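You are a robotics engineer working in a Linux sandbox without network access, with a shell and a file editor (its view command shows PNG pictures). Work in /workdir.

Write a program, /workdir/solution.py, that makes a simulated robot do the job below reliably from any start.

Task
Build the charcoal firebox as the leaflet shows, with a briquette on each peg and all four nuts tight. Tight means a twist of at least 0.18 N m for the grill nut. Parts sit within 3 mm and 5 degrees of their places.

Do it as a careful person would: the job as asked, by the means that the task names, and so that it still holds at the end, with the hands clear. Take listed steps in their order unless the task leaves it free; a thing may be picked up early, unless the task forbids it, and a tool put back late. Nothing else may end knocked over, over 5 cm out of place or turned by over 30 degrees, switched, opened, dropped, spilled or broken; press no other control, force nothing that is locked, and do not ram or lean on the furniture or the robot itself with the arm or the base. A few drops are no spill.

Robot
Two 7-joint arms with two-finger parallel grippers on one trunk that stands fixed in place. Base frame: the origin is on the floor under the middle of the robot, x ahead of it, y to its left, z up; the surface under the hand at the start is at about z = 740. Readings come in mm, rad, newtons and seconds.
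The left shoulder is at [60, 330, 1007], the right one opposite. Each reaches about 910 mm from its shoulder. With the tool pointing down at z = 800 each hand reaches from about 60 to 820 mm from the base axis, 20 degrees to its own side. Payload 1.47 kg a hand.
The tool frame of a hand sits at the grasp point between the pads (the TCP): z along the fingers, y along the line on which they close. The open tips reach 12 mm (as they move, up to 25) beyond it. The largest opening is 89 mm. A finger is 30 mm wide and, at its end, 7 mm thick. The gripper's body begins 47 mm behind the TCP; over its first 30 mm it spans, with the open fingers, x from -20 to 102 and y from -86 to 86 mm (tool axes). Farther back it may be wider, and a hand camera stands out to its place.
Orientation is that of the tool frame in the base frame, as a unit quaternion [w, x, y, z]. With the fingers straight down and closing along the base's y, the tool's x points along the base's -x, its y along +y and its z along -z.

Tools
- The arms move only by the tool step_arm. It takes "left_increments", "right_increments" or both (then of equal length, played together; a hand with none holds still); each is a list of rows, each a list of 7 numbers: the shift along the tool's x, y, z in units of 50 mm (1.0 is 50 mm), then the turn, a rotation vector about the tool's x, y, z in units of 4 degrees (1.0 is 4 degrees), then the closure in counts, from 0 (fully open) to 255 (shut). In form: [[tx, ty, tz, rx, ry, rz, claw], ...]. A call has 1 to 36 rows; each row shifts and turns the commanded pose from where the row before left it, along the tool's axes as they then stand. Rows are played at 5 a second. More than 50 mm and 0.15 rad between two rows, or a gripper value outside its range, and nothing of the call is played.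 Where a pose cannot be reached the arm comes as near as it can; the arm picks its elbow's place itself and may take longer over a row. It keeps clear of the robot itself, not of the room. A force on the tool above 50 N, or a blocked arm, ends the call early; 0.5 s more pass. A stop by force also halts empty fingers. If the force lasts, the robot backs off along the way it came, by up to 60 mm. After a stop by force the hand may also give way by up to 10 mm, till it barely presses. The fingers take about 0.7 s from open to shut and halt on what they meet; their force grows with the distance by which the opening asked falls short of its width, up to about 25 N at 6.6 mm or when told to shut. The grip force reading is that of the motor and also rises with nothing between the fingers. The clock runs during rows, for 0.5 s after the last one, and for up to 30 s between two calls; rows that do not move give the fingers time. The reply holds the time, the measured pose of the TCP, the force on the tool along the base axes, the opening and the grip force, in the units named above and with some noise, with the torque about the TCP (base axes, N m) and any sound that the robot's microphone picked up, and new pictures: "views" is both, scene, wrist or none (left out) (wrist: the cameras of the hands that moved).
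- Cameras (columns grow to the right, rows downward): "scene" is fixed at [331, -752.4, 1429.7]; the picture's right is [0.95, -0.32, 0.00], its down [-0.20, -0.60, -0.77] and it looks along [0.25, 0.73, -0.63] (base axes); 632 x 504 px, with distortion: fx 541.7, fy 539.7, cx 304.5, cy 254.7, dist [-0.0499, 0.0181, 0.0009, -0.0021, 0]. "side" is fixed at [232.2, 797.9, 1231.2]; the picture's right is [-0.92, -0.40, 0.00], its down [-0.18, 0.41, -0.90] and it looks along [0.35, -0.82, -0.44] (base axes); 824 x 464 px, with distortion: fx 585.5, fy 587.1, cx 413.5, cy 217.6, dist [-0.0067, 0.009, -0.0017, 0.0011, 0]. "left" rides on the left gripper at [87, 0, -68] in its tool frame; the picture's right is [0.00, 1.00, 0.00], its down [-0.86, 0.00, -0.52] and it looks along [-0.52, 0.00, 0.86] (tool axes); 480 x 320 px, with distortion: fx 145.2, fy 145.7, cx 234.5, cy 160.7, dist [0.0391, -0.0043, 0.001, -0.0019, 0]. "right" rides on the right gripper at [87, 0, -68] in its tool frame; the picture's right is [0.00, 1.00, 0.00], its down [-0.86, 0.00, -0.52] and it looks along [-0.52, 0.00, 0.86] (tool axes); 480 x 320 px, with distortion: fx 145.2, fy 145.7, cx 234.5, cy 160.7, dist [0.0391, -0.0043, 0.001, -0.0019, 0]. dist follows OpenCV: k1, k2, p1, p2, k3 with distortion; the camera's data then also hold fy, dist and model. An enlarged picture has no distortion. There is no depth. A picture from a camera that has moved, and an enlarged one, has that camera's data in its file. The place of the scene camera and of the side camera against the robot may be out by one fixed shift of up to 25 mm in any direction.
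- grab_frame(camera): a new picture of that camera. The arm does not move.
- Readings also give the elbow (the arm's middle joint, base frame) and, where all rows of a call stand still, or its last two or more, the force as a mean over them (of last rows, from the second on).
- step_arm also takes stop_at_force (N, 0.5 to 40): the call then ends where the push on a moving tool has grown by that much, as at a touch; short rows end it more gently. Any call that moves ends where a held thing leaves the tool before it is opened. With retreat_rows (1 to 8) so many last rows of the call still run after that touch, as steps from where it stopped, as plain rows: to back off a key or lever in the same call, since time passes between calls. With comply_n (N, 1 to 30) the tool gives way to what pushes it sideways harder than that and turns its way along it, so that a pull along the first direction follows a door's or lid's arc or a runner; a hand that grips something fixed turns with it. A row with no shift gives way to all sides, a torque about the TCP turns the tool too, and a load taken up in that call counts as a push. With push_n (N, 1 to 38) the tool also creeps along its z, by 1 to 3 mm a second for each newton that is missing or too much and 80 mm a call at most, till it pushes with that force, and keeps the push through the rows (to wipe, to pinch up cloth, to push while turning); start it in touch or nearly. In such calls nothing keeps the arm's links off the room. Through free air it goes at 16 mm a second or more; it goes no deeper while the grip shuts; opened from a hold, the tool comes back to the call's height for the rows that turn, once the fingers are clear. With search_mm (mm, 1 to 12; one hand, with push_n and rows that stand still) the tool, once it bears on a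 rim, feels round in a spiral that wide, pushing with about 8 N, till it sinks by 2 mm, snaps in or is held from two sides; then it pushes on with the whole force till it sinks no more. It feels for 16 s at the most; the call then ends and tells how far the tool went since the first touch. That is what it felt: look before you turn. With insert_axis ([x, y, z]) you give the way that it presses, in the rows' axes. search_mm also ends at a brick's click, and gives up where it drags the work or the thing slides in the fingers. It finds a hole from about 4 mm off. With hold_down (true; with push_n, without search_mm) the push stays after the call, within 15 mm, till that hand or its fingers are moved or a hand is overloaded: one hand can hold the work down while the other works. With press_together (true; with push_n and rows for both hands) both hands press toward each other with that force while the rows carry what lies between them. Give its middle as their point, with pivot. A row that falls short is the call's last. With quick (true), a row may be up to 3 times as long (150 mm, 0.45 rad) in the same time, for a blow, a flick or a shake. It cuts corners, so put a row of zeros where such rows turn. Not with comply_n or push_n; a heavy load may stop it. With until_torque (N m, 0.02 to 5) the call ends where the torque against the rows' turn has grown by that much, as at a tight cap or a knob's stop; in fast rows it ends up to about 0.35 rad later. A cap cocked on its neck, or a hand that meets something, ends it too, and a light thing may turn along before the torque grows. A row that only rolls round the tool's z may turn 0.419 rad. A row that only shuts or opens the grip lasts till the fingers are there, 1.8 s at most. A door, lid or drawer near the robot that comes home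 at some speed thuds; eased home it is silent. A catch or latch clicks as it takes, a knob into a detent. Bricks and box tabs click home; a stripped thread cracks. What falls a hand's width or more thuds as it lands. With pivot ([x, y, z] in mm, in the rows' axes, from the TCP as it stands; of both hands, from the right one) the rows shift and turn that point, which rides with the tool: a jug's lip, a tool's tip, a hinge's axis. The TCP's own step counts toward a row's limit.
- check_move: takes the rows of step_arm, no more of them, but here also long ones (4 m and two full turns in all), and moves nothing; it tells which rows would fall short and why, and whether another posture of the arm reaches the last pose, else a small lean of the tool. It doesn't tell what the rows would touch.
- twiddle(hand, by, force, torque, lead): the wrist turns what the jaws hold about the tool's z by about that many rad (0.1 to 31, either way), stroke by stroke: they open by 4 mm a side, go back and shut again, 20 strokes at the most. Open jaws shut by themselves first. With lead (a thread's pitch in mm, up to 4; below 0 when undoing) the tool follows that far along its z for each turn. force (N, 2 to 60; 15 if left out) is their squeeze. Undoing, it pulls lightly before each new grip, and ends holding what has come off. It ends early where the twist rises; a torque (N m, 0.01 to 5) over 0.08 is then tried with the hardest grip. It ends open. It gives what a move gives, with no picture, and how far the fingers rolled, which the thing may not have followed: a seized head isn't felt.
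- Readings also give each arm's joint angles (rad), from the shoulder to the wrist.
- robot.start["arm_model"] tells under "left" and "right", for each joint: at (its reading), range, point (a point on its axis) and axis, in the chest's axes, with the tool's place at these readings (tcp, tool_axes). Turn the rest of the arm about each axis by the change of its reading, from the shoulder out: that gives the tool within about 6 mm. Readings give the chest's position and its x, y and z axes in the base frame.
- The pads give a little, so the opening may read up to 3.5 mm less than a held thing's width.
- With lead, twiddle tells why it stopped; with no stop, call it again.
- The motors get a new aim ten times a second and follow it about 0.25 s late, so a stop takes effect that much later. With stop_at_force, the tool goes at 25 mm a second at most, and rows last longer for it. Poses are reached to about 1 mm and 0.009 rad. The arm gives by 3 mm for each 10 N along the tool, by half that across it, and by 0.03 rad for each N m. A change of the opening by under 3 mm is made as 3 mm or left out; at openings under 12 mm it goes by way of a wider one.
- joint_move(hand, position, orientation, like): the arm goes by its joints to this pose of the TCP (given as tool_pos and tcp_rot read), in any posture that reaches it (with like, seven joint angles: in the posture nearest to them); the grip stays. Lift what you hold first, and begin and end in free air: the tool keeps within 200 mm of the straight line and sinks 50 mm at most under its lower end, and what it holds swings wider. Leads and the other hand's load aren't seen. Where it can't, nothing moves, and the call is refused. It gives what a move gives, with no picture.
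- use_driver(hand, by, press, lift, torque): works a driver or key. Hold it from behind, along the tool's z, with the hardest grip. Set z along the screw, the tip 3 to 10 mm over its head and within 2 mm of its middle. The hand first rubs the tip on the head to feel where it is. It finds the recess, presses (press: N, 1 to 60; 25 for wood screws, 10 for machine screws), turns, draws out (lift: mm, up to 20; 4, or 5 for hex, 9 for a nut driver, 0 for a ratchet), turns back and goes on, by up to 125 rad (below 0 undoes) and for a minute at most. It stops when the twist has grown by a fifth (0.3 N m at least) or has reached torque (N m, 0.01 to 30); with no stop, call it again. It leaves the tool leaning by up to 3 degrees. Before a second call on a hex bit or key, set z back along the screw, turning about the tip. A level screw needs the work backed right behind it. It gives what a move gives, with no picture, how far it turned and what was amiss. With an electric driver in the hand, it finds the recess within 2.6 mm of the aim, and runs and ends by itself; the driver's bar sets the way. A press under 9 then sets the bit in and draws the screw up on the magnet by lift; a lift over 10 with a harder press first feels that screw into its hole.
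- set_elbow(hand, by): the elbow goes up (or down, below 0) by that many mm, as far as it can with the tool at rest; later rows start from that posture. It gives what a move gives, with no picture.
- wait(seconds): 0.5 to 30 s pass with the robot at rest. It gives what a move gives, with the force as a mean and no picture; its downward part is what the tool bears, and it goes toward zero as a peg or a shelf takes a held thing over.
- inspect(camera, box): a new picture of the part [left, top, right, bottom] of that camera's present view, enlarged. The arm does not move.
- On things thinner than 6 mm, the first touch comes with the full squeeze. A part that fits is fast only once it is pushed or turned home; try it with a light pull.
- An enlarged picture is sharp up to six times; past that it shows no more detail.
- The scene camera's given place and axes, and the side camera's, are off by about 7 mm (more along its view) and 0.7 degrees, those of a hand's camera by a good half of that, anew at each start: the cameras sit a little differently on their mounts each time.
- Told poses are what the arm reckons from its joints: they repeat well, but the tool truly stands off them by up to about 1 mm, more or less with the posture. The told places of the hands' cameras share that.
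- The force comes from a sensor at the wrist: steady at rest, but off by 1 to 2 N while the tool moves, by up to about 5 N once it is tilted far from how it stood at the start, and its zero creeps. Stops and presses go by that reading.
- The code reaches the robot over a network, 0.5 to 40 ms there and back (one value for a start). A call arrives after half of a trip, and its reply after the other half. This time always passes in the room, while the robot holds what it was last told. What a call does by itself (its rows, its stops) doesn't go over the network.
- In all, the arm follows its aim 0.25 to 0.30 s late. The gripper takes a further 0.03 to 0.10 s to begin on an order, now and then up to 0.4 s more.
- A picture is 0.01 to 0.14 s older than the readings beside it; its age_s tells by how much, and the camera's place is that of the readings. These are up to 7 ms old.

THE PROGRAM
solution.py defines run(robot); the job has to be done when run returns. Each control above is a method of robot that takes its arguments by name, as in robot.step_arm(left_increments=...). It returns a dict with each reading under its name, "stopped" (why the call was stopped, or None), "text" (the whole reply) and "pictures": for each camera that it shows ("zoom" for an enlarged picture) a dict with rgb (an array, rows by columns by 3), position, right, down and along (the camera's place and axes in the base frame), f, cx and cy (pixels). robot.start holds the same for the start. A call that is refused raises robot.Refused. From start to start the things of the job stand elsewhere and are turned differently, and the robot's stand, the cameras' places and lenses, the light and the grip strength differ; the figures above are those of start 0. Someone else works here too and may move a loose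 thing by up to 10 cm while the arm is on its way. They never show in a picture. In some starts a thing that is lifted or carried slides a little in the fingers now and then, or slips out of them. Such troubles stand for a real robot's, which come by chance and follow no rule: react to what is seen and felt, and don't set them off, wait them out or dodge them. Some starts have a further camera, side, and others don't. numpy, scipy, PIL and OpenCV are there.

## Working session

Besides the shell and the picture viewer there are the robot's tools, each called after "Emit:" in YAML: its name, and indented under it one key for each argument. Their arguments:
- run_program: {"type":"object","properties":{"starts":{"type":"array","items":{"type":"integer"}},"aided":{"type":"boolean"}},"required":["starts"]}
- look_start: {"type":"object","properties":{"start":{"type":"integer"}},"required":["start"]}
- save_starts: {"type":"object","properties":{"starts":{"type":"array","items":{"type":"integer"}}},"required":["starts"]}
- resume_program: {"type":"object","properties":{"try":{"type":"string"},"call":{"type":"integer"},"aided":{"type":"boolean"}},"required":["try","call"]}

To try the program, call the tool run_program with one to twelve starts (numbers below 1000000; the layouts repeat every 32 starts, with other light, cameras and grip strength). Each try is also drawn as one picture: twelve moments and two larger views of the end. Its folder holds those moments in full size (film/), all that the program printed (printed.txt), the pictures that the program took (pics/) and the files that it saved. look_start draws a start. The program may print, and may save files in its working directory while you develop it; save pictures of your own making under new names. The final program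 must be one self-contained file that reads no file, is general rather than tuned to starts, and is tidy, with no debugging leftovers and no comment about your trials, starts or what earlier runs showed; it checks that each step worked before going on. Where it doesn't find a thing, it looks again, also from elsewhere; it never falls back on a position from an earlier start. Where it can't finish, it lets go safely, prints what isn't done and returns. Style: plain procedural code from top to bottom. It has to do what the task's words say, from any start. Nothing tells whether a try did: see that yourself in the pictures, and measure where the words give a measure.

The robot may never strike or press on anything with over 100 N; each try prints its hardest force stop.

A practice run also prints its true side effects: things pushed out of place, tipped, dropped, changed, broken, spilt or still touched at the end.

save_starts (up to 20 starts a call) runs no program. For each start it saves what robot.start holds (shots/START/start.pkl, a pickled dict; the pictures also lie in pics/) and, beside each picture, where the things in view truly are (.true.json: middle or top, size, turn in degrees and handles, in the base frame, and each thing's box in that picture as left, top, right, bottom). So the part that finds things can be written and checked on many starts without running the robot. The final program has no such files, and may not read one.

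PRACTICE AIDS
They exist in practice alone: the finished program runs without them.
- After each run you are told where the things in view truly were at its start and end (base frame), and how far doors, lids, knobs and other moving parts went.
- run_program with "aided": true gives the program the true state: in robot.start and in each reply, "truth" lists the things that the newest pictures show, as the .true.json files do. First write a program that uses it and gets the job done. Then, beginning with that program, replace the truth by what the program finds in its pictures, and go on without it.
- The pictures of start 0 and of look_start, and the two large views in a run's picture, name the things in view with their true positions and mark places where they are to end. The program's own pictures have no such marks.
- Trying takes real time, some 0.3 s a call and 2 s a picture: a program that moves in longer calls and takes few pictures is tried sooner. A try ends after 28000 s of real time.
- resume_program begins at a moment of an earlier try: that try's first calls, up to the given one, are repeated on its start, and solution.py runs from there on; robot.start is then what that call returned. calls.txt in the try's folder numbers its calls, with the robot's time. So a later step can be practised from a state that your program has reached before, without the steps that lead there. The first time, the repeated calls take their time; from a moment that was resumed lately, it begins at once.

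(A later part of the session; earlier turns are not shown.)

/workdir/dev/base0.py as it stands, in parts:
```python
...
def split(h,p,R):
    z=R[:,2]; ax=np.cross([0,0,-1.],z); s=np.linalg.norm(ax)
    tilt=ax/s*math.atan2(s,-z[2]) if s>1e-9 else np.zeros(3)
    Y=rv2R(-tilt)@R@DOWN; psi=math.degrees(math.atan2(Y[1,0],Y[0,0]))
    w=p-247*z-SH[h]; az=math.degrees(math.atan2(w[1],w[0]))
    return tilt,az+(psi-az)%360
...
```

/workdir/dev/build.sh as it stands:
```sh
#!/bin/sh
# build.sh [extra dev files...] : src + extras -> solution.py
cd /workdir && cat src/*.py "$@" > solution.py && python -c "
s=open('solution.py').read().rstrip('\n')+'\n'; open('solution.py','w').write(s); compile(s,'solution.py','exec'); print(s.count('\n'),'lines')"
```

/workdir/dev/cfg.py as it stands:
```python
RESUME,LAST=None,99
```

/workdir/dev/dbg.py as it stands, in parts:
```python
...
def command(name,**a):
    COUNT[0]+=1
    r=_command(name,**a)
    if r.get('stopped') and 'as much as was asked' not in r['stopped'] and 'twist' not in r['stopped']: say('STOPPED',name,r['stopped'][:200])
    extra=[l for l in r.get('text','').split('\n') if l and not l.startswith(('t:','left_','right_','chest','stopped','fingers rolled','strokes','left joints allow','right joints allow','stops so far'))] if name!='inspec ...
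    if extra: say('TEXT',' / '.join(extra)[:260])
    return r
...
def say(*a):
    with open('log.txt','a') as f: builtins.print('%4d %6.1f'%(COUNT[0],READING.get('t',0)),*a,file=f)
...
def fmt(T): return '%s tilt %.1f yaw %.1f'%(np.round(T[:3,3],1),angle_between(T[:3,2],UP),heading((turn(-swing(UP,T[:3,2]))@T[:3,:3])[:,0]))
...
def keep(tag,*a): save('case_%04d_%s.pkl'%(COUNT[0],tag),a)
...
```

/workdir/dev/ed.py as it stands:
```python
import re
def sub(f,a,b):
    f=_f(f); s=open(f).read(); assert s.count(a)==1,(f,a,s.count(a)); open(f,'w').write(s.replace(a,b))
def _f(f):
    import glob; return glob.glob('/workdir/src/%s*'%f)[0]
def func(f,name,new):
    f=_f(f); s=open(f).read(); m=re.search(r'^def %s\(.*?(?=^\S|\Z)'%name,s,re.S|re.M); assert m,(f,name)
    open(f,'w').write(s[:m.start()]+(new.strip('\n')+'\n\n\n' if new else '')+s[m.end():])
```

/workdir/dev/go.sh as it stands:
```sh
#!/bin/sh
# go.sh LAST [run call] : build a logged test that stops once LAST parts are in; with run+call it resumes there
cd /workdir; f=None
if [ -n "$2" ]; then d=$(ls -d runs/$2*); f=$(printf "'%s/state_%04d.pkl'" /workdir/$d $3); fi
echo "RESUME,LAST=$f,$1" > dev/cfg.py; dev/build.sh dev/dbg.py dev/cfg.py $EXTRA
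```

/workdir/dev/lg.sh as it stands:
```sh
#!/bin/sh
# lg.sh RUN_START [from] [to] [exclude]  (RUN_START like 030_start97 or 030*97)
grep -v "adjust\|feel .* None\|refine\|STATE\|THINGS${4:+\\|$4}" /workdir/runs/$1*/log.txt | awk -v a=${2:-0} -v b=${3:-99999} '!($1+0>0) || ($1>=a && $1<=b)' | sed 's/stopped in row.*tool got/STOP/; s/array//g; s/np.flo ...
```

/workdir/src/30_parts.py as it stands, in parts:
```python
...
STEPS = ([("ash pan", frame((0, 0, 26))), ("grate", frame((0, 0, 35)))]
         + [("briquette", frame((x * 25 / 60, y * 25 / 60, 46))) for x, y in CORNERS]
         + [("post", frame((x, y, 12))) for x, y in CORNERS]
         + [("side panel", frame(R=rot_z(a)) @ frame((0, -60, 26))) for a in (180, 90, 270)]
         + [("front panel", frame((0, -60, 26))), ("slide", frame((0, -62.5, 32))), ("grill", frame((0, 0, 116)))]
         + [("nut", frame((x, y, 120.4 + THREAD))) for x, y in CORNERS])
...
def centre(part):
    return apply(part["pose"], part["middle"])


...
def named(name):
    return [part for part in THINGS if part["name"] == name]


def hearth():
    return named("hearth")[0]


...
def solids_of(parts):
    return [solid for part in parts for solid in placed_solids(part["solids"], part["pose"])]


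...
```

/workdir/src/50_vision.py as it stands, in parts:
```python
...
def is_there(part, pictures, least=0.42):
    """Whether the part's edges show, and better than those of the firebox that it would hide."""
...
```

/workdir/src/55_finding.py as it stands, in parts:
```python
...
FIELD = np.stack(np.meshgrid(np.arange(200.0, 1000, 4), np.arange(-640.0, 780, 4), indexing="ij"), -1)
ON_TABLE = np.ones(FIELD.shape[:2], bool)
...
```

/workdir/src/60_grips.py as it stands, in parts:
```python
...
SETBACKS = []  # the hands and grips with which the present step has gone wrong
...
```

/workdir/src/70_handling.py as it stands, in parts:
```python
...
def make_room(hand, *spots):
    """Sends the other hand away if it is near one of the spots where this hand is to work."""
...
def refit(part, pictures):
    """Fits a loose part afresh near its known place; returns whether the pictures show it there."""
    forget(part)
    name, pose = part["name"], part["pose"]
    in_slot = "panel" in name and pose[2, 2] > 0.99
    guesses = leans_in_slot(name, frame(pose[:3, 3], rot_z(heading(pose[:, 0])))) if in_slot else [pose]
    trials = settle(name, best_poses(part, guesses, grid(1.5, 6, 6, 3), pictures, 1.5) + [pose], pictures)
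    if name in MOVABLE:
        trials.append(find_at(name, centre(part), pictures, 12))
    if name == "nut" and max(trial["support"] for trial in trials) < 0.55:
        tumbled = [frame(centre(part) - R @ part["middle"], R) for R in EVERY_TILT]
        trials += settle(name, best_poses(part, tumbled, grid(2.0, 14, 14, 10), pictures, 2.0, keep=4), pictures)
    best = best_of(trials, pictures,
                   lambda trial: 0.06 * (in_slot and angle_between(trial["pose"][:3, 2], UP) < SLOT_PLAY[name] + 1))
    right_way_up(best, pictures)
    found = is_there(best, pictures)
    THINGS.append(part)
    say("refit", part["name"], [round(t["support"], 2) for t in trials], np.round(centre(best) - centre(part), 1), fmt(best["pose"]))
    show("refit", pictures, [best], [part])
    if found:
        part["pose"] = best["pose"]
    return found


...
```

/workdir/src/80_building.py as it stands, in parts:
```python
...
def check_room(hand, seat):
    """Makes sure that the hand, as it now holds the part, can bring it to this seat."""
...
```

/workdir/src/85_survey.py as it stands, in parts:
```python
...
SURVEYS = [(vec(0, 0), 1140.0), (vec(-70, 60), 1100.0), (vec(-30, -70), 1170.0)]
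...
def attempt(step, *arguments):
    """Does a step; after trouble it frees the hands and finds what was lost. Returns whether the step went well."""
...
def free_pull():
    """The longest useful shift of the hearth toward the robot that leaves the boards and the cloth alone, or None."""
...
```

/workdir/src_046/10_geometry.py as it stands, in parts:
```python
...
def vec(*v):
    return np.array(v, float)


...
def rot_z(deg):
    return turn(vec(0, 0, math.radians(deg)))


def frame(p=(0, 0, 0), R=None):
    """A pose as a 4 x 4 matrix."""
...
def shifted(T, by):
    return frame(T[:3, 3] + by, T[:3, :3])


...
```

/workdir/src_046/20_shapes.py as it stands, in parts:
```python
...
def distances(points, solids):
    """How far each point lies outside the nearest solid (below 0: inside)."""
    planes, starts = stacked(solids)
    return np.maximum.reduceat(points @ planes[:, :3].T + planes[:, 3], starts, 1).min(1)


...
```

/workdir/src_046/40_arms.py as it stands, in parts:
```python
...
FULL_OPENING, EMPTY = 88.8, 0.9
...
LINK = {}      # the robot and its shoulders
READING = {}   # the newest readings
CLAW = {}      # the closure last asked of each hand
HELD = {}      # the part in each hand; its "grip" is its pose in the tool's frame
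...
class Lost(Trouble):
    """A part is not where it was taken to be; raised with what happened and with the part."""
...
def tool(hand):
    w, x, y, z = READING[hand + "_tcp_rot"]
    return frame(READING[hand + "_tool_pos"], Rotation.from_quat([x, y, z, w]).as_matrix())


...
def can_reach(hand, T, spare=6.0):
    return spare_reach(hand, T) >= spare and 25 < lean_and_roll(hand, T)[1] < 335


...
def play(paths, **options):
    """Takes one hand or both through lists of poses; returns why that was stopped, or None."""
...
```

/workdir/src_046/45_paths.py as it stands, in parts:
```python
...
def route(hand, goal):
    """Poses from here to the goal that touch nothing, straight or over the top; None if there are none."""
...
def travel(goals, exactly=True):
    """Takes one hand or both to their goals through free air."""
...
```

View /workdir/pics/a.png

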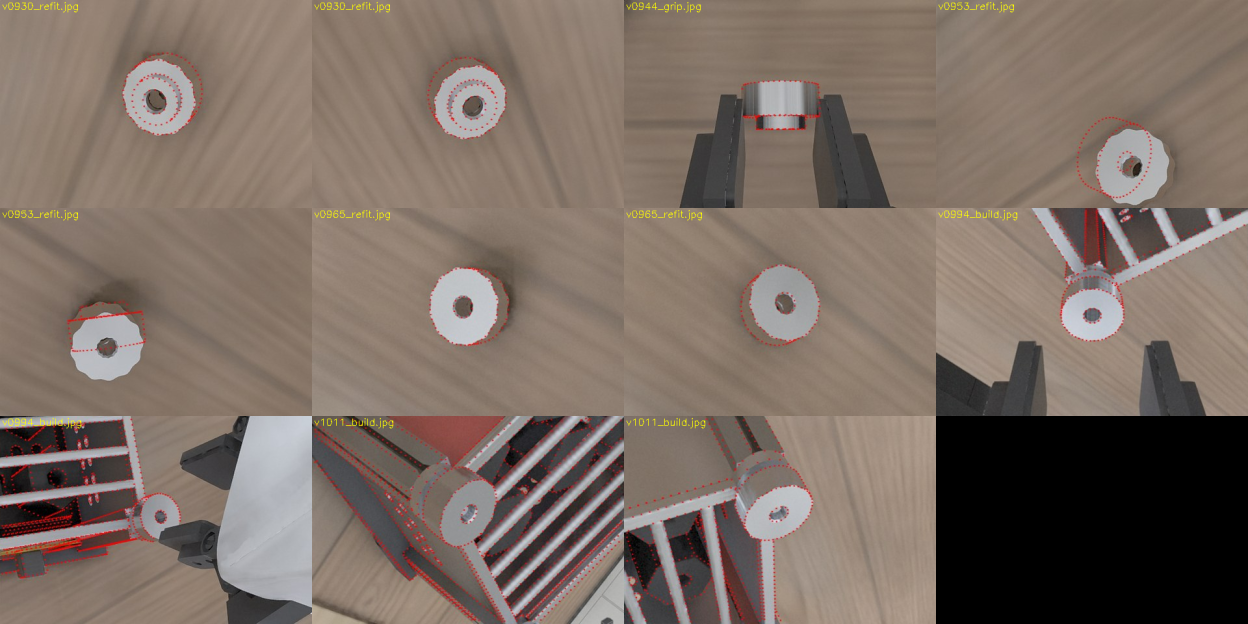

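Emit:
resume_program:
  try: "046_start155"
  call: 784

```text
start 155: the program ran to its end; ended at 2437 s after 302 calls; force stops 0; side effects: none; picture: runs/048_start155/film.png
truly, at the start (base frame, mm): cast iron hearth middle [533.0, -46.0, 755.0], turned 176.0 degrees; corner post middle [580.0, 105.0, 810.0], turned -90.0 degrees; corner post middle [642.0, 105.0, 810.0], turned -90.0 degrees; corner post middle [704.0, 105.0, 810.0], turned -90.0 degrees; corner post middle [766.0, 105.0, 810.0], turned -90.0 degrees; side panel middle [672.0, 255.0, 792.0], turned -90.0 degrees; side panel middle [720.0, 255.0, 792.0], turned -90.0 degrees; side panel middle [768.0, 255.0, 792.0], turned -90.0 degrees; front panel middle [621.0, 255.0, 792.0], turned -90.0 degrees; draft slide middle [566.0, 368.0, 746.0], turned 42.0 degrees; ash pan middle [492.0, -195.0, 756.0], turned 78.0 degrees; fire grate middle [513.0, -322.0, 766.0], turned -94.0 degrees; hex briquette middle [497.0, -477.0, 756.0], turned 161.0 degrees; hex briquette middle [631.0, -463.0, 765.0], turned 125.0 degrees; hex briquette middle [658.0, -414.0, 768.0], turned 11.0 degrees; hex briquette middle [876.0, -415.0, 760.0], turned 113.0 degrees
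truly, at the end (base frame, mm): cast iron hearth middle [533.0, -46.0, 755.0], turned 176.0 degrees; corner post middle [589.0, -110.0, 812.0], turned -98.0 degrees; corner post middle [597.0, 9.0, 812.0], turned -98.0 degrees; corner post middle [469.0, -102.0, 812.0], turned -97.0 degrees; corner post middle [478.0, 18.0, 812.0], turned -98.0 degrees; side panel middle [593.0, -51.0, 810.0], turned -93.0 degrees; side panel middle [537.0, 14.0, 810.0], turned 177.0 degrees; side panel middle [529.0, -106.0, 810.0], turned -4.0 degrees; front panel middle [471.0, -42.0, 810.0], turned -94.0 degrees; draft slide middle [462.0, -41.0, 797.0], turned -94.0 degrees; ash pan middle [533.0, -46.0, 774.0], turned 86.0 degrees; fire grate middle [533.0, -46.0, 793.0], turned -94.0 degrees; hex briquette middle [556.0, -73.0, 806.0], turned -154.0 degrees; hex briquette middle [560.0, -24.0, 806.0], turned -154.0 degrees; hex briquette middle [507.0, -68.0, 806.0], turned 25.0 degrees; hex briquette middle [511.0, -19.0, 806.0], turned 26.0 degrees
The firebox is built and its four nuts are tight.
```

Emit:
resume_program:
  try: "046_start151"
  call: 839

```text
start 151: the program ran to its end; ended at 2326 s after 265 calls; force stops 1, the hardest at 67 N; side effects: none; picture: runs/049_start151/film.png
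truly, at the start (base frame, mm): cast iron hearth middle [680.0, 12.0, 755.0], turned -80.0 degrees; corner post middle [630.0, 155.0, 810.0], turned -90.0 degrees; corner post middle [692.0, 155.0, 810.0], turned -90.0 degrees; corner post middle [754.0, 155.0, 810.0], turned -90.0 degrees; corner post middle [816.0, 155.0, 810.0], turned -90.0 degrees; side panel middle [722.0, 305.0, 792.0], turned -90.0 degrees; side panel middle [770.0, 305.0, 792.0], turned -90.0 degrees; side panel middle [817.0, 305.0, 792.0], turned -90.0 degrees; front panel middle [671.0, 305.0, 792.0], turned -90.0 degrees; draft slide middle [495.0, 289.0, 744.0], turned -38.0 degrees; ash pan middle [587.0, -172.0, 756.0], turned -87.0 degrees; fire grate middle [592.0, -292.0, 766.0], turned -87.0 degrees; hex briquette middle [509.0, -392.0, 756.0], turned -88.0 degrees; hex briquette middle [624.0, -370.0, 768.0], turned 113.0 degrees; hex briquette middle [704.0, -375.0, 768.0], turned 120.0 degrees; hex briquette middle [810.0, -341.0, 768.0], turned -127.0 degrees
truly, at the end (base frame, mm): cast iron hearth middle [568.0, -7.0, 755.0], turned -68.0 degrees; corner post middle [646.0, -41.0, 812.0], turned -159.0 degrees; corner post middle [601.0, 71.0, 812.0], turned -70.0 degrees; corner post middle [535.0, -85.0, 812.0], turned -158.0 degrees; corner post middle [490.0, 27.0, 812.0], turned -158.0 degrees; side panel middle [590.0, -63.0, 810.0], turned 22.0 degrees; side panel middle [623.0, 15.0, 810.0], turned -68.0 degrees; side panel middle [545.0, 49.0, 810.0], turned 22.0 degrees; front panel middle [510.0, -30.0, 810.0], turned -68.0 degrees; draft slide middle [654.0, 306.0, 757.0], turned 88.0 degrees; ash pan middle [568.0, -7.0, 774.0], turned -69.0 degrees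; fire grate middle [567.0, -6.0, 793.0], turned -69.0 degrees; hex briquette middle [600.0, -21.0, 806.0], turned -129.0 degrees; hex briquette middle [580.0, 27.0, 806.0], turned 170.0 degrees; hex briquette middle [552.0, -37.0, 806.0], turned 171.0 degrees; hex briquette middle [534.0, 8.0, 806.0], turned -70.0 degrees
Looking again, as the nut is not under the hand.
Looking again, as the nut is not where it was.
Looking again, as the nut is not where it was.
Looking again, as the nut is not under the hand.
Looking again, as the nut is not where it was.
Looking again, as the nut is not where it was.
Looking again, as the nut is not where it was.
Looking again, as the nut is not where it was.
Looking again, as the nut is not under the hand.
Looking again, as the nut is not where it was.
Trying again, as the fingers missed the nut.
Looking again, as the nut is not where it was.
Looking again, as the nut is not where it was.
Looking again, as the nut is not where it was.
Not done: nut, nut.
```

```bash
cd /workdir; N=40 dev/lg.sh 048_start155 784 860 "there\|peck\|TEXT\|room"; echo; N=90 dev/lg.sh 049_start151 839 1110 "there\|peck\|TEXT\|room\|STEP\|way up\|near\|board\|elbow"
```

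```text
 784 1225.3 STEP 14 slide
 797 1239.8 look everywhere slide
 797 1239.8 firebox 0.61 [532.7 -45.5 740.1] tilt 0.0 yaw -94.0 [0.6 0. ]
 797 1239.8 board rack 0.73 [0.2 0. ]
 797 1239.8 board board 0.57 [0.7 0. ]
 797 1239.8 way up 0 74.99 43.42 0.67 0.44
 797 1239.8 refit nut [0.67, 0.67, 0.67, 0.68, 0.67] [-0.2 -0.1 -0. ] [375.3 91.4 739.9] tilt 0.0 yaw -0.7
 797 1239.8 way up 1 84.99 52.6 0.72 0.47
 797 1239.8 refit nut [0.72, 0.72, 0.72, 0.72, 0.72] [-0.1 0.1 0. ] [424.3 315. 740.1] tilt 0.5 yaw 1.7
 797 1239.8 way up 17 86.84 52.01 0.74 0.47
 797 1239.8 refit nut [0.74, 0.74, 0.74, 0.74, 0.73] [-0.3 0. -0.3] [476.6 332.8 742.2] tilt 17.3 yaw 0.9
 797 1239.8 way up 82 -2.87 -14.92 0.28 0.23
 797 1239.8 refit nut [0.13, 0.12, 0.12, 0.12, 0.2, 0.19, 0.19, 0.24, 0.23, 0.28, 0.27, 0.29, 0.28] [-14.6 9.2 -8.3] [524.3 264.3 745.6] tilt 82.3 yaw 85.9
 797 1239.8 near slide 0.27 [576.6 255.2 747.9] tilt 3.2 yaw -89.5
 797 1239.8 near slide 0.26 [576.4 255.2 747.8] tilt 2.2 yaw 90.3
 797 1239.8 find slide 0.72 0.62 [404.1 -1.4 759.9] tilt 112.3 yaw 27.6
 797 1239.8 find nut 0.45 0.71 [376.3 -18.4 760.9] tilt 22.0 yaw -10.4
 797 1239.8 find nut 0.45 0.66 [371.4 -15.7 752.9] tilt 90.0 yaw -89.6
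 797 1239.8 find nut 0.54 0.0 [485.4 549.6 752.3] tilt 87.5 yaw 90.2
 797 1239.8 find nut 0.44 0.12 [640.3 618.4 755.8] tilt 106.4 yaw -29.8
 797 1239.8 find nut 0.45 0.22 [553.1 635.8 756.4] tilt 113.6 yaw -10.6
 801 1268.9 reposture left [-0.129, -0.644, -0.393, 2.44, -0.239, 1.314, -0.384]
 803 1272.3 refit slide [0.73, 0.73, 0.72, 0.73, 0.38] [0.9 0.6 0.6] [404.9 -0.8 760.5] tilt 112.4 yaw 27.6
 803 1272.3 plan slide left 77.0 24 [382.6 41.9 775.9] tilt 52.4 yaw 117.6 table [346.4 210. 773.6] tilt 30.0 yaw 180.0
 807 1281.0 last look 0.62 [0.9 0.1]
 811 1286.7 shut 14.0 14
 814 1289.9 grip [-0.1 0.6 0.4] [ 0.6 -1.3 0. ] 0.7
 816 1294.8 reposture left [-0.127, -0.644, -0.394, 2.44, -0.237, 1.312, -0.384]
 819 1299.3 grip [-0. -0. 0.5] [ 0.1 -1.2 0.2] 0.63
 822 1304.0 feel left STOP [-0.1 -0.4 2.5] [ 1.7 -0.4 0.3]
 826 1314.0 reposture left [-0.122, -0.644, -0.394, 2.44, -0.244, 1.314, -0.38]
 830 1322.3 elbow right [0.817, 0.483, 0.532, 1.782, -0.904, 0.991, -1.319]
 832 1326.6 refit slide [0.73, 0.72, 0.65, 0.72, 0.72] [-1.2 0.6 0. ] [383.8 210.2 742.1] tilt 90.0 yaw 89.9
 832 1326.6 plan slide right 27.3 24 [337.4 210.3 774. ] tilt 45.0 yaw -0.1 hearth [438.5 -38.9 818.5] tilt 45.0 yaw 176.0
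 836 1336.0 last look 0.72 [1.2 0.1]
 840 1342.8 shut 14.0 14
 843 1346.0 grip [-0.4 0.2 -1. ] [-0. -0.5 -0.1] 0.76
 848 1357.2 grip [0.3 0.2 0.3] [0. 0.2 0. ] 0.75
 848 1357.2 build [1.33 0.12] 0.61 [0.75, 0.75] [-0.1 0.2 0.2] [([ 0.6, -0.1, -0.1])]
 854 1368.3 short -0.3

 917 1698.9 reposture left [-0.129, -0.641, -0.389, 2.438, -0.239, 1.316, -0.387]
 931 1713.2 look everywhere nut
 931 1713.2 firebox 0.53 [569.9 -3.9 741. ] tilt 0.1 yaw -67.9 [141. 39.1]
 931 1713.2 find nut 0.59 0.96 [604. 393.3 754.1] tilt 12.8 yaw 0.4
 931 1713.2 find nut 0.48 1.0 [296.7 765.3 758.7] tilt 126.4 yaw 7.4
 931 1713.2 find nut 0.71 0.99 [522.3 769. 758.2] tilt 116.9 yaw 93.7
 935 1744.2 refit nut [0.24, 0.25, 0.19, 0.2, 0.33, 0.46, 0.32, 0.32, 0.31, 0.39, 0.3, 0.27, 0.33] [12.3 7.3 6.2] [547.7 776.2 760.5] tilt 84.1 yaw -90.4
 935 1744.2 plan nut left 25.6 37.5 [524.9 776.1 775.7] tilt 44.1 yaw 179.8 hearth [525.2 -87.1 891.5] tilt 40.0 yaw 22.1
 939 1755.7 last look 0.17 [0.3 0.1]
 939 1755.7 PRINT Looking again, as the nut is not under the hand.
 945 1760.9 look around nut [540.81 775.9 761.26]
 945 1760.9 find nut 0.0 0.0 [668. 608. 740.] tilt 0.0 yaw 0.0
 945 1760.9 find nut 0.43 0.96 [411.5 766.2 740. ] tilt 0.0 yaw 0.8
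 945 1760.9 find nut 0.34 0.87 [621.4 756.2 756. ] tilt 103.3 yaw -178.9
 945 1760.9 find nut 0.45 0.67 [440.9 757.2 758.8] tilt 103.0 yaw 179.3
 945 1760.9 find nut 0.44 0.97 [410.3 765.9 740. ] tilt 0.0 yaw 0.0
 945 1760.9 find nut 0.37 0.85 [510.3 810.4 752.9] tilt 90.0 yaw 98.3
 950 1781.7 refit nut [0.32, 0.31, 0.2, 0.21, 0.38, 0.29, 0.26, 0.3, 0.35, 0.31, 0.31, 0.35, 0.32] [-11.6 8.1 -2.8] [429.2 779.1 754. ] tilt 86.5 yaw -1.6
 950 1781.7 PRINT Looking again, as the nut is not where it was.
 956 1794.8 look around nut [440.93 764.04 757.23]
 956 1794.8 find nut 0.47 1.0 [252.3 584.8 747.3] tilt 50.8 yaw -1.2
 956 1794.8 find nut 0.48 0.99 [258.7 583.5 747.3] tilt 49.6 yaw -4.1
 956 1794.8 find nut 0.7 0.94 [259.7 762.1 756.6] tilt 109.4 yaw 86.7
 956 1794.8 find nut 0.42 1.0 [228.3 759.8 758.1] tilt 120.0 yaw 98.2
 956 1794.8 find nut 0.42 0.99 [216.7 638.5 758.1] tilt 120.0 yaw 101.7
 956 1794.8 find nut 0.49 0.86 [454.1 755.3 754.8] tilt 99.6 yaw -179.9
 960 1812.6 refit nut [0.28, 0.27, 0.25, 0.25, 0.39, 0.37, 0.32, 0.43, 0.34, 0.35, 0.35, 0.35, 0.33] [-13.9 8.1 7.9] [440.2 763.4 762.2] tilt 95.1 yaw 180.0
 960 1812.6 PRINT Looking again, as the nut is not where it was.
 966 1824.8 look around nut [454.09 762.23 753.62]
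 966 1824.8 find nut 0.65 0.93 [268.3 767.5 756.8] tilt 110.2 yaw 93.2
 970 1837.5 refit nut [0.33, 0.45, 0.3, 0.38, 0.41, 0.47, 0.42, 0.3, 0.3, 0.31, 0.25, 0.34, 0.29] [-14.9 10.2 7. ] [260. 770.7 761.6] tilt 92.4 yaw 177.9
 970 1837.5 plan nut left 29.4 37.5 [259.3 795.1 778.1] tilt 42.4 yaw -90.7 hearth [520.8 -88.9 891. ] tilt 50.0 yaw -157.9
 974 1849.4 last look 0.22 [0.4 0.2]
 974 1849.4 PRINT Looking again, as the nut is not under the hand.
 980 1855.8 look around nut [259.75 777.39 761.23]
 980 1855.8 find nut 0.53 1.0 [262.4 519.7 752.8] tilt 90.0 yaw -93.0
 980 1855.8 find nut 0.47 0.88 [221.5 749.4 755.8] tilt 85.2 yaw 88.8
 980 1855.8 find nut 0.48 0.64 [238. 544.4 757.7] tilt 113.8 yaw 121.9
 980 1855.8 find nut 0.48 0.9 [268.5 763.9 752.5] tilt 81.7 yaw -91.9
 980 1855.8 find nut 0.53 1.0 [262.6 526.1 752.8] tilt 90.0 yaw -91.2
 980 1855.8 find nut 0.43 0.88 [220.6 730.5 752.9] tilt 90.0 yaw 88.5
 994 1874.4 look everywhere nut
 994 1874.4 firebox 0.54 [570. -3.6 741.7] tilt 0.1 yaw -68.0 [0.7 0.1]
 994 1874.4 refit nut [0.69, 0.64, 0.69, 0.63, 0.69] [1.6 1.2 1.4] [606.9 395.4 755.3] tilt 1.3 yaw -0.2
 994 1874.4 find nut 0.58 0.99 [486.7 766.4 752.8] tilt 90.0 yaw -89.9
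1006 1899.5 look everywhere nut
1006 1899.5 firebox 0.55 [570. -3.7 742.2] tilt 0.2 yaw -68.0 [0.5 0.1]
1006 1899.5 refit nut [0.69, 0.68, 0.69, 0.69, 0.69] [-0.4 0.1 0.2] [606.2 395.5 755.5] tilt 2.8 yaw 0.9
1010 1921.7 refit nut [0.32, 0.25, 0.21, 0.21, 0.29, 0.35, 0.36, 0.35, 0.31, 0.3, 0.29, 0.34, 0.36] [6.3 8. 2. ] [492.7 774.5 752.7] tilt 72.0 yaw -89.5
1010 1921.7 PRINT Looking again, as the nut is not where it was.
1016 1933.0 look around nut [479.71 766.39 752.8 ]
1016 1933.0 find nut 0.45 0.67 [259.8 589.1 758.7] tilt 122.9 yaw -167.8
1016 1933.0 find nut 0.42 0.99 [244.5 706.9 758. ] tilt 119.3 yaw 79.6
1016 1933.0 find nut 0.43 1.0 [263.7 630.5 753.3] tilt 93.2 yaw -136.7
1016 1933.0 find nut 0.42 0.99 [244.5 706.9 758.1] tilt 120.0 yaw 79.9
1016 1933.0 find nut 0.55 1.0 [257.1 662.2 758.1] tilt 116.8 yaw 90.9
1016 1933.0 find nut 0.48 0.82 [467.4 804.2 752.9] tilt 90.0 yaw 90.1
1020 1949.2 refit nut [0.3, 0.28, 0.19, 0.16, 0.37, 0.39, 0.36, 0.33, 0.32, 0.3, 0.29, 0.31, 0.32] [-11.1 8.3 3.1] [463.1 819.4 755.4] tilt 85.0 yaw 0.5
1020 1949.2 PRINT Looking again, as the nut is not where it was.
1026 1961.0 look around nut [474.37 804.19 752.89]
1026 1961.0 find nut 0.43 0.99 [240.3 733.6 758.1] tilt 120.0 yaw 73.5
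1026 1961.0 find nut 0.49 0.48 [257.9 597.8 756.9] tilt 111.9 yaw 83.0
1026 1961.0 find nut 0.62 0.99 [237.6 667.4 757.4] tilt 118.2 yaw 93.4
1026 1961.0 find nut 0.53 0.99 [237.1 734.4 757.6] tilt 118.2 yaw 95.1
1026 1961.0 find nut 0.51 0.99 [237.3 728.9 758. ] tilt 118.9 yaw 88.3
1026 1961.0 find nut 0.46 0.83 [463.7 829.7 752.9] tilt 90.0 yaw 90.3
1030 1976.0 refit nut [0.3, 0.29, 0.27, 0.26, 0.4, 0.34, 0.36, 0.27, 0.27, 0.35, 0.33, 0.29, 0.32] [-9. 2.7 1.8] [461.5 839.3 753.9] tilt 83.6 yaw 0.9
1030 1976.0 PRINT Looking again, as the nut is not where it was.
1036 1987.0 look around nut [470.72 829.69 752.92]
1036 1987.0 find nut 0.44 0.41 [255.2 633.9 753.7] tilt 101.2 yaw -135.1
1036 1987.0 find nut 0.65 0.86 [236.6 752.1 757.5] tilt 117.9 yaw 94.4
1036 1987.0 find nut 0.41 1.0 [255.6 746.9 758.1] tilt 120.0 yaw 100.9
1036 1987.0 find nut 0.43 1.0 [253. 670.4 758.8] tilt 122.5 yaw 174.9
1036 1987.0 find nut 0.52 0.17 [269.4 642.1 757.4] tilt 114.6 yaw 97.4
1036 1987.0 find nut 0.37 0.86 [415.2 876.7 752.8] tilt 90.0 yaw 105.6
1040 2003.3 refit nut [0.27, 0.27, 0.27, 0.28, 0.32, 0.43, 0.33, 0.35, 0.36, 0.37, 0.38, 0.34, 0.35] [-7.6 4.1 -7.6] [407.8 882.5 747.5] tilt 108.4 yaw 87.1
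1040 2003.3 PRINT Looking again, as the nut is not where it was.
1046 2014.3 look around nut [421.96 878.54 752.83]
1046 2014.3 find nut 0.49 0.59 [258. 605.1 757.3] tilt 116.0 yaw 90.1
1046 2014.3 find nut 0.42 1.0 [251.6 650.6 752. ] tilt 85.3 yaw 39.9
1046 2014.3 find nut 0.41 0.88 [242. 750.1 758.1] tilt 120.0 yaw 83.6
1046 2014.3 find nut 0.45 1.0 [258.1 669.7 758.1] tilt 120.0 yaw 91.6
1046 2014.3 find nut 0.36 0.4 [267.8 693.7 758.1] tilt 120.0 yaw 89.2
1046 2014.3 find nut 0.37 0.79 [383.4 847.3 752.8] tilt 90.0 yaw -80.7
1060 2032.2 look everywhere nut
1060 2032.2 firebox 0.55 [569.9 -3.7 742.6] tilt 0.2 yaw -68.0 [0.4 0.1]
1060 2032.2 refit nut [0.65, 0.64, 0.65, 0.64, 0.64] [-0.1 -0.1 0.2] [606.1 395.3 755.7] tilt 3.0 yaw 1.5
1060 2032.2 find nut 0.57 1.0 [291.2 766.2 756.7] tilt 112.7 yaw 93.8
1064 2061.8 refit nut [0.3, 0.33, 0.25, 0.23, 0.44, 0.35, 0.3, 0.43, 0.28, 0.36, 0.28, 0.32, 0.29] [3.6 1.9 1.6] [301.3 775. 755. ] tilt 85.8 yaw -1.1
1064 2061.8 plan nut left 27.7 37.5 [302. 749.7 771.6] tilt 45.8 yaw -90.2 hearth [528. -94. 895.2] tilt 40.1 yaw 52.0
```

View /workdir/runs/049_start151/film.png

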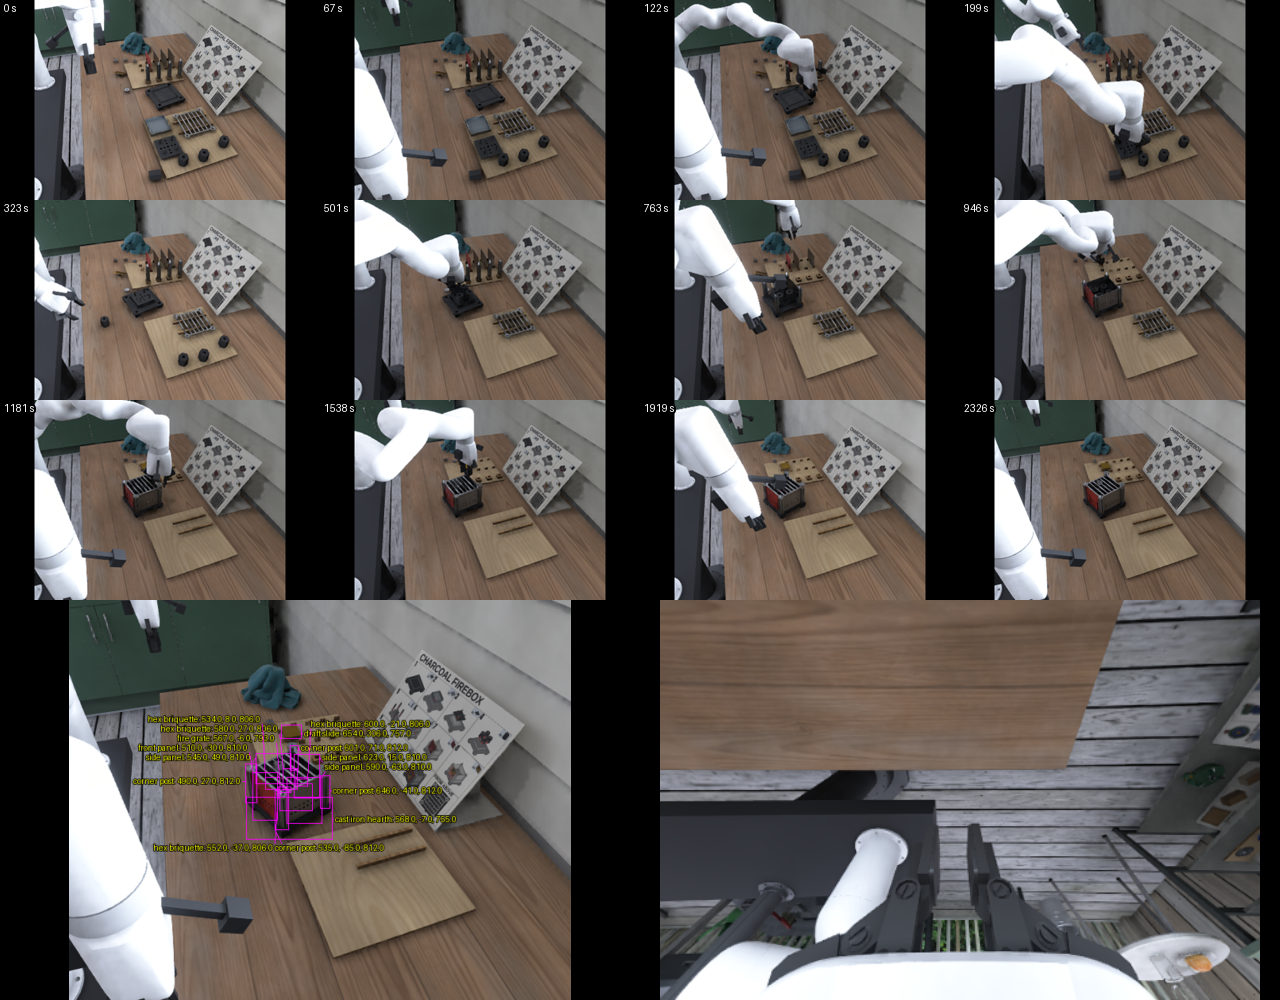

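```bash
cd /workdir && grep -n "STOPPED" runs/049_start151/log.txt | cut -c1-200; head -3 runs/049_start151/log.txt | cut -c1-150; ls runs/049_start151 | grep -v -E "^(v|case|state)"; grep -n -i -E "stop|force" runs/049_start151/calls.txt | head; sed -n '836,843p' runs/049_start151/calls.txt;  N=30 dev/lg.sh 049_start151 1064 1110 "there\|peck\|room\|STEP\|way up\|near\|board\|elbow\|find nut"
```

```text
 914 1689.5 STEP 18 nut
 914 1689.5 STATE advance nut
 915 1690.8 TEXT left hand out of reach, approached as far as the arm can: row 1
calls.txt
film
film.png
log.txt
pics
printed.txt
solution.py
836 1687.8 s step_arm
837 1687.8 s inspect
838 1687.8 s inspect
839 1689.5 s step_arm
840 1690.8 s set_elbow
841 1694.9 s step_arm
842 1698.9 s joint_move
843 1699.8 s set_elbow
1064 2061.8 refit nut [0.3, 0.33, 0.25, 0.23, 0.44, 0.35, 0.3, 0.43, 0.28, 0.36, 0.28, 0.32, 0.29] [3.6 1.9 1.6] [301.3 775. 755. ] tilt 85.8 yaw -1.1
1064 2061.8 plan nut left 27.7 37.5 [302. 749.7 771.6] tilt 45.8 yaw -90.2 hearth [528. -94. 895.2] tilt 40.1 yaw 52.0
1068 2074.2 last look 0.16 [0.5 0.3]
1068 2074.2 PRINT Looking again, as the nut is not under the hand.
1070 2082.6 reposture left [-0.124, -0.641, -0.398, 2.435, -0.239, 1.318, -0.389]
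1073 2086.2 TEXT left hand out of reach, approached as far as the arm can: row 1
1075 2089.6 reposture left [-0.129, -0.637, -0.391, 2.435, -0.236, 1.318, -0.387]
1078 2092.8 TEXT left hand out of reach, approached as far as the arm can: row 1
1080 2094.2 look around nut [301.58 768.41 755.72]
1081 2100.9 TEXT left hand out of reach, approached as far as the arm can: row 1
1085 2105.3 TEXT right hand out of reach, approached as far as the arm can: row 1
1094 2114.2 look everywhere nut
1094 2114.2 firebox 0.55 [569.9 -3.5 742.9] tilt 0.3 yaw -68.0 [0.4 0.1]
1094 2114.2 refit nut [0.69, 0.68, 0.68, 0.69, 0.69] [ 0.1 -0.1 0. ] [606.2 395.2 755.7] tilt 3.0 yaw 0.9
1106 2141.4 look everywhere nut
1106 2141.4 firebox 0.56 [570. -3.5 743.1] tilt 0.3 yaw -68.0 [0.2 0.1]
1106 2141.4 refit nut [0.65, 0.65, 0.65, 0.65, 0.65] [0. 0.1 0. ] [606.2 395.3 755.7] tilt 3.0 yaw 1.2
1106 2141.4 refit nut [0.5, 0.68, 0.65, 0.69, 0.66] [ 0.4 0.1 -0. ] [532.5 767.3 757.3] tilt 116.8 yaw 86.6
1110 2169.1 refit nut [0.21, 0.21, 0.19, 0.19, 0.26, 0.28, 0.27, 0.25, 0.28, 0.33, 0.31, 0.22, 0.22] [-5.7 11.5 10.3] [539.7 779.1 762. ] tilt 70.0 yaw -89.3
1110 2169.1 PRINT Looking again, as the nut is not where it was.
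```

```bash
cd /workdir; python - <<'E'
import sys; sys.path.insert(0,'dev')
from ed import *
sub('70','''    found = is_there(best, pictures)
''','''    found = is_there(best, pictures, 0.48 if name == "nut" else 0.42)
''')
E
cat > dev/t22.py <<'E'

import os,re
_loose,_put_in=loose,put_in
def loose(*names): return [p for p in _loose(*names) if not p.get('parked')]
DROPS=[0]; RNG=[None]
def put_in(hand,goal):
    if goal['base'] is not hearth(): return _put_in(hand,goal)
    part=HELD[hand]; rng=RNG[0]
    seat=goal['base']['pose']@goal['place']
    check_room(hand,seat); make_room(hand,seat[:3,3]); DROPS[0]+=1
    say('READY',part['name'],fmt(part['pose']))
    tall=solids_of(named('post')+named('side panel')+named('front panel')+named('cloth')+named('leaflet'))
    for _ in range(400):
        spot=vec(rng.uniform(380,640),rng.uniform(-250,450),rng.uniform(830,930))
        T=frame(spot,tool(hand)[:3,:3]); low=vec(*spot[:2],775)
        if spot[0]>FIELD[ON_TABLE][:,0].min()+130 and distances(low[None],tall).min()>45+part['radius'] and can_reach(hand,T,30) and route(hand,T): break
    make_room(hand,spot); travel({hand:T},exactly=False)
    a=rng.uniform(0,360); v=rot_z(a)@vec(rng.uniform(0,25),0,0); v[0]=abs(v[0])
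    HELD.pop(hand); CLAW[hand]=float(np.clip(round((FULL_OPENING-part['width']-rng.uniform(4,14))/.35),0,255))
    play({hand:[shifted(T,v*k) for k in (1,2)]}); command('wait',seconds=1.0)
    part['pose']=shifted(part['pose'],v)
    say('DROP',part['name'],np.round(centre(part)))
    raise Lost('it was dropped',part)
def run(robot):
    start=int(re.findall(r'start(\d+)',os.getcwd())[-1]) if re.findall(r'start(\d+)',os.getcwd()) else int(abs(robot.start['left_tool_pos'][0])*10)
    RNG[0]=np.random.default_rng(start)
    chest = vec(*robot.start["chest position"])
    LINK.update(robot=robot, left=chest + (60, 330, 0), right=chest + (60, -330, 0), lenses=robot.start["pictures"])
    READING.update(robot.start); CLAW.update(left=0.0, right=0.0)
    try:
        attempt(take_stock,*SURVEYS[0])
        for _ in range(3):
            if free_pull() is not None: attempt(draw_hearth_near)
        t0=READING['t']
        for name,until in PLAN:
            place=[p for n,p in STEPS if n==name][start%4 if name in ('nut','briquette') else 0]
            for p in sorted(_loose(name),key=lambda p:centre(p)[0])[1:]: p['parked']=True
            while READING['t']-t0<until:
                n=DROPS[0]; SETBACKS.clear()
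                for tries in range(1,9):
                    attempt(advance,name,place)
                    if DROPS[0]>n: break
                    if tries%5==0: attempt(look_everywhere,name)
                say('RESULT',name,DROPS[0]>n,tries)
                if DROPS[0]==n: break
    except Exception:
        say(traceback.format_exc()); keep('crash')
    builtins.print(' '.join('%s:%s'%(l.split()[3][:2],l.split()[-1] if 'True' in l else 'FAIL') for l in open('log.txt') if 'RESULT' in l))
def print(*a):
    say('PRINT',*a)
    if sys.exc_info()[0] and not issubclass(sys.exc_info()[0],Trouble): say(traceback.format_exc())
PLAN=[('nut',380),('slide',680)]
E
EXTRA=dev/t22.py dev/go.sh 99
```

```text
2522 lines
```

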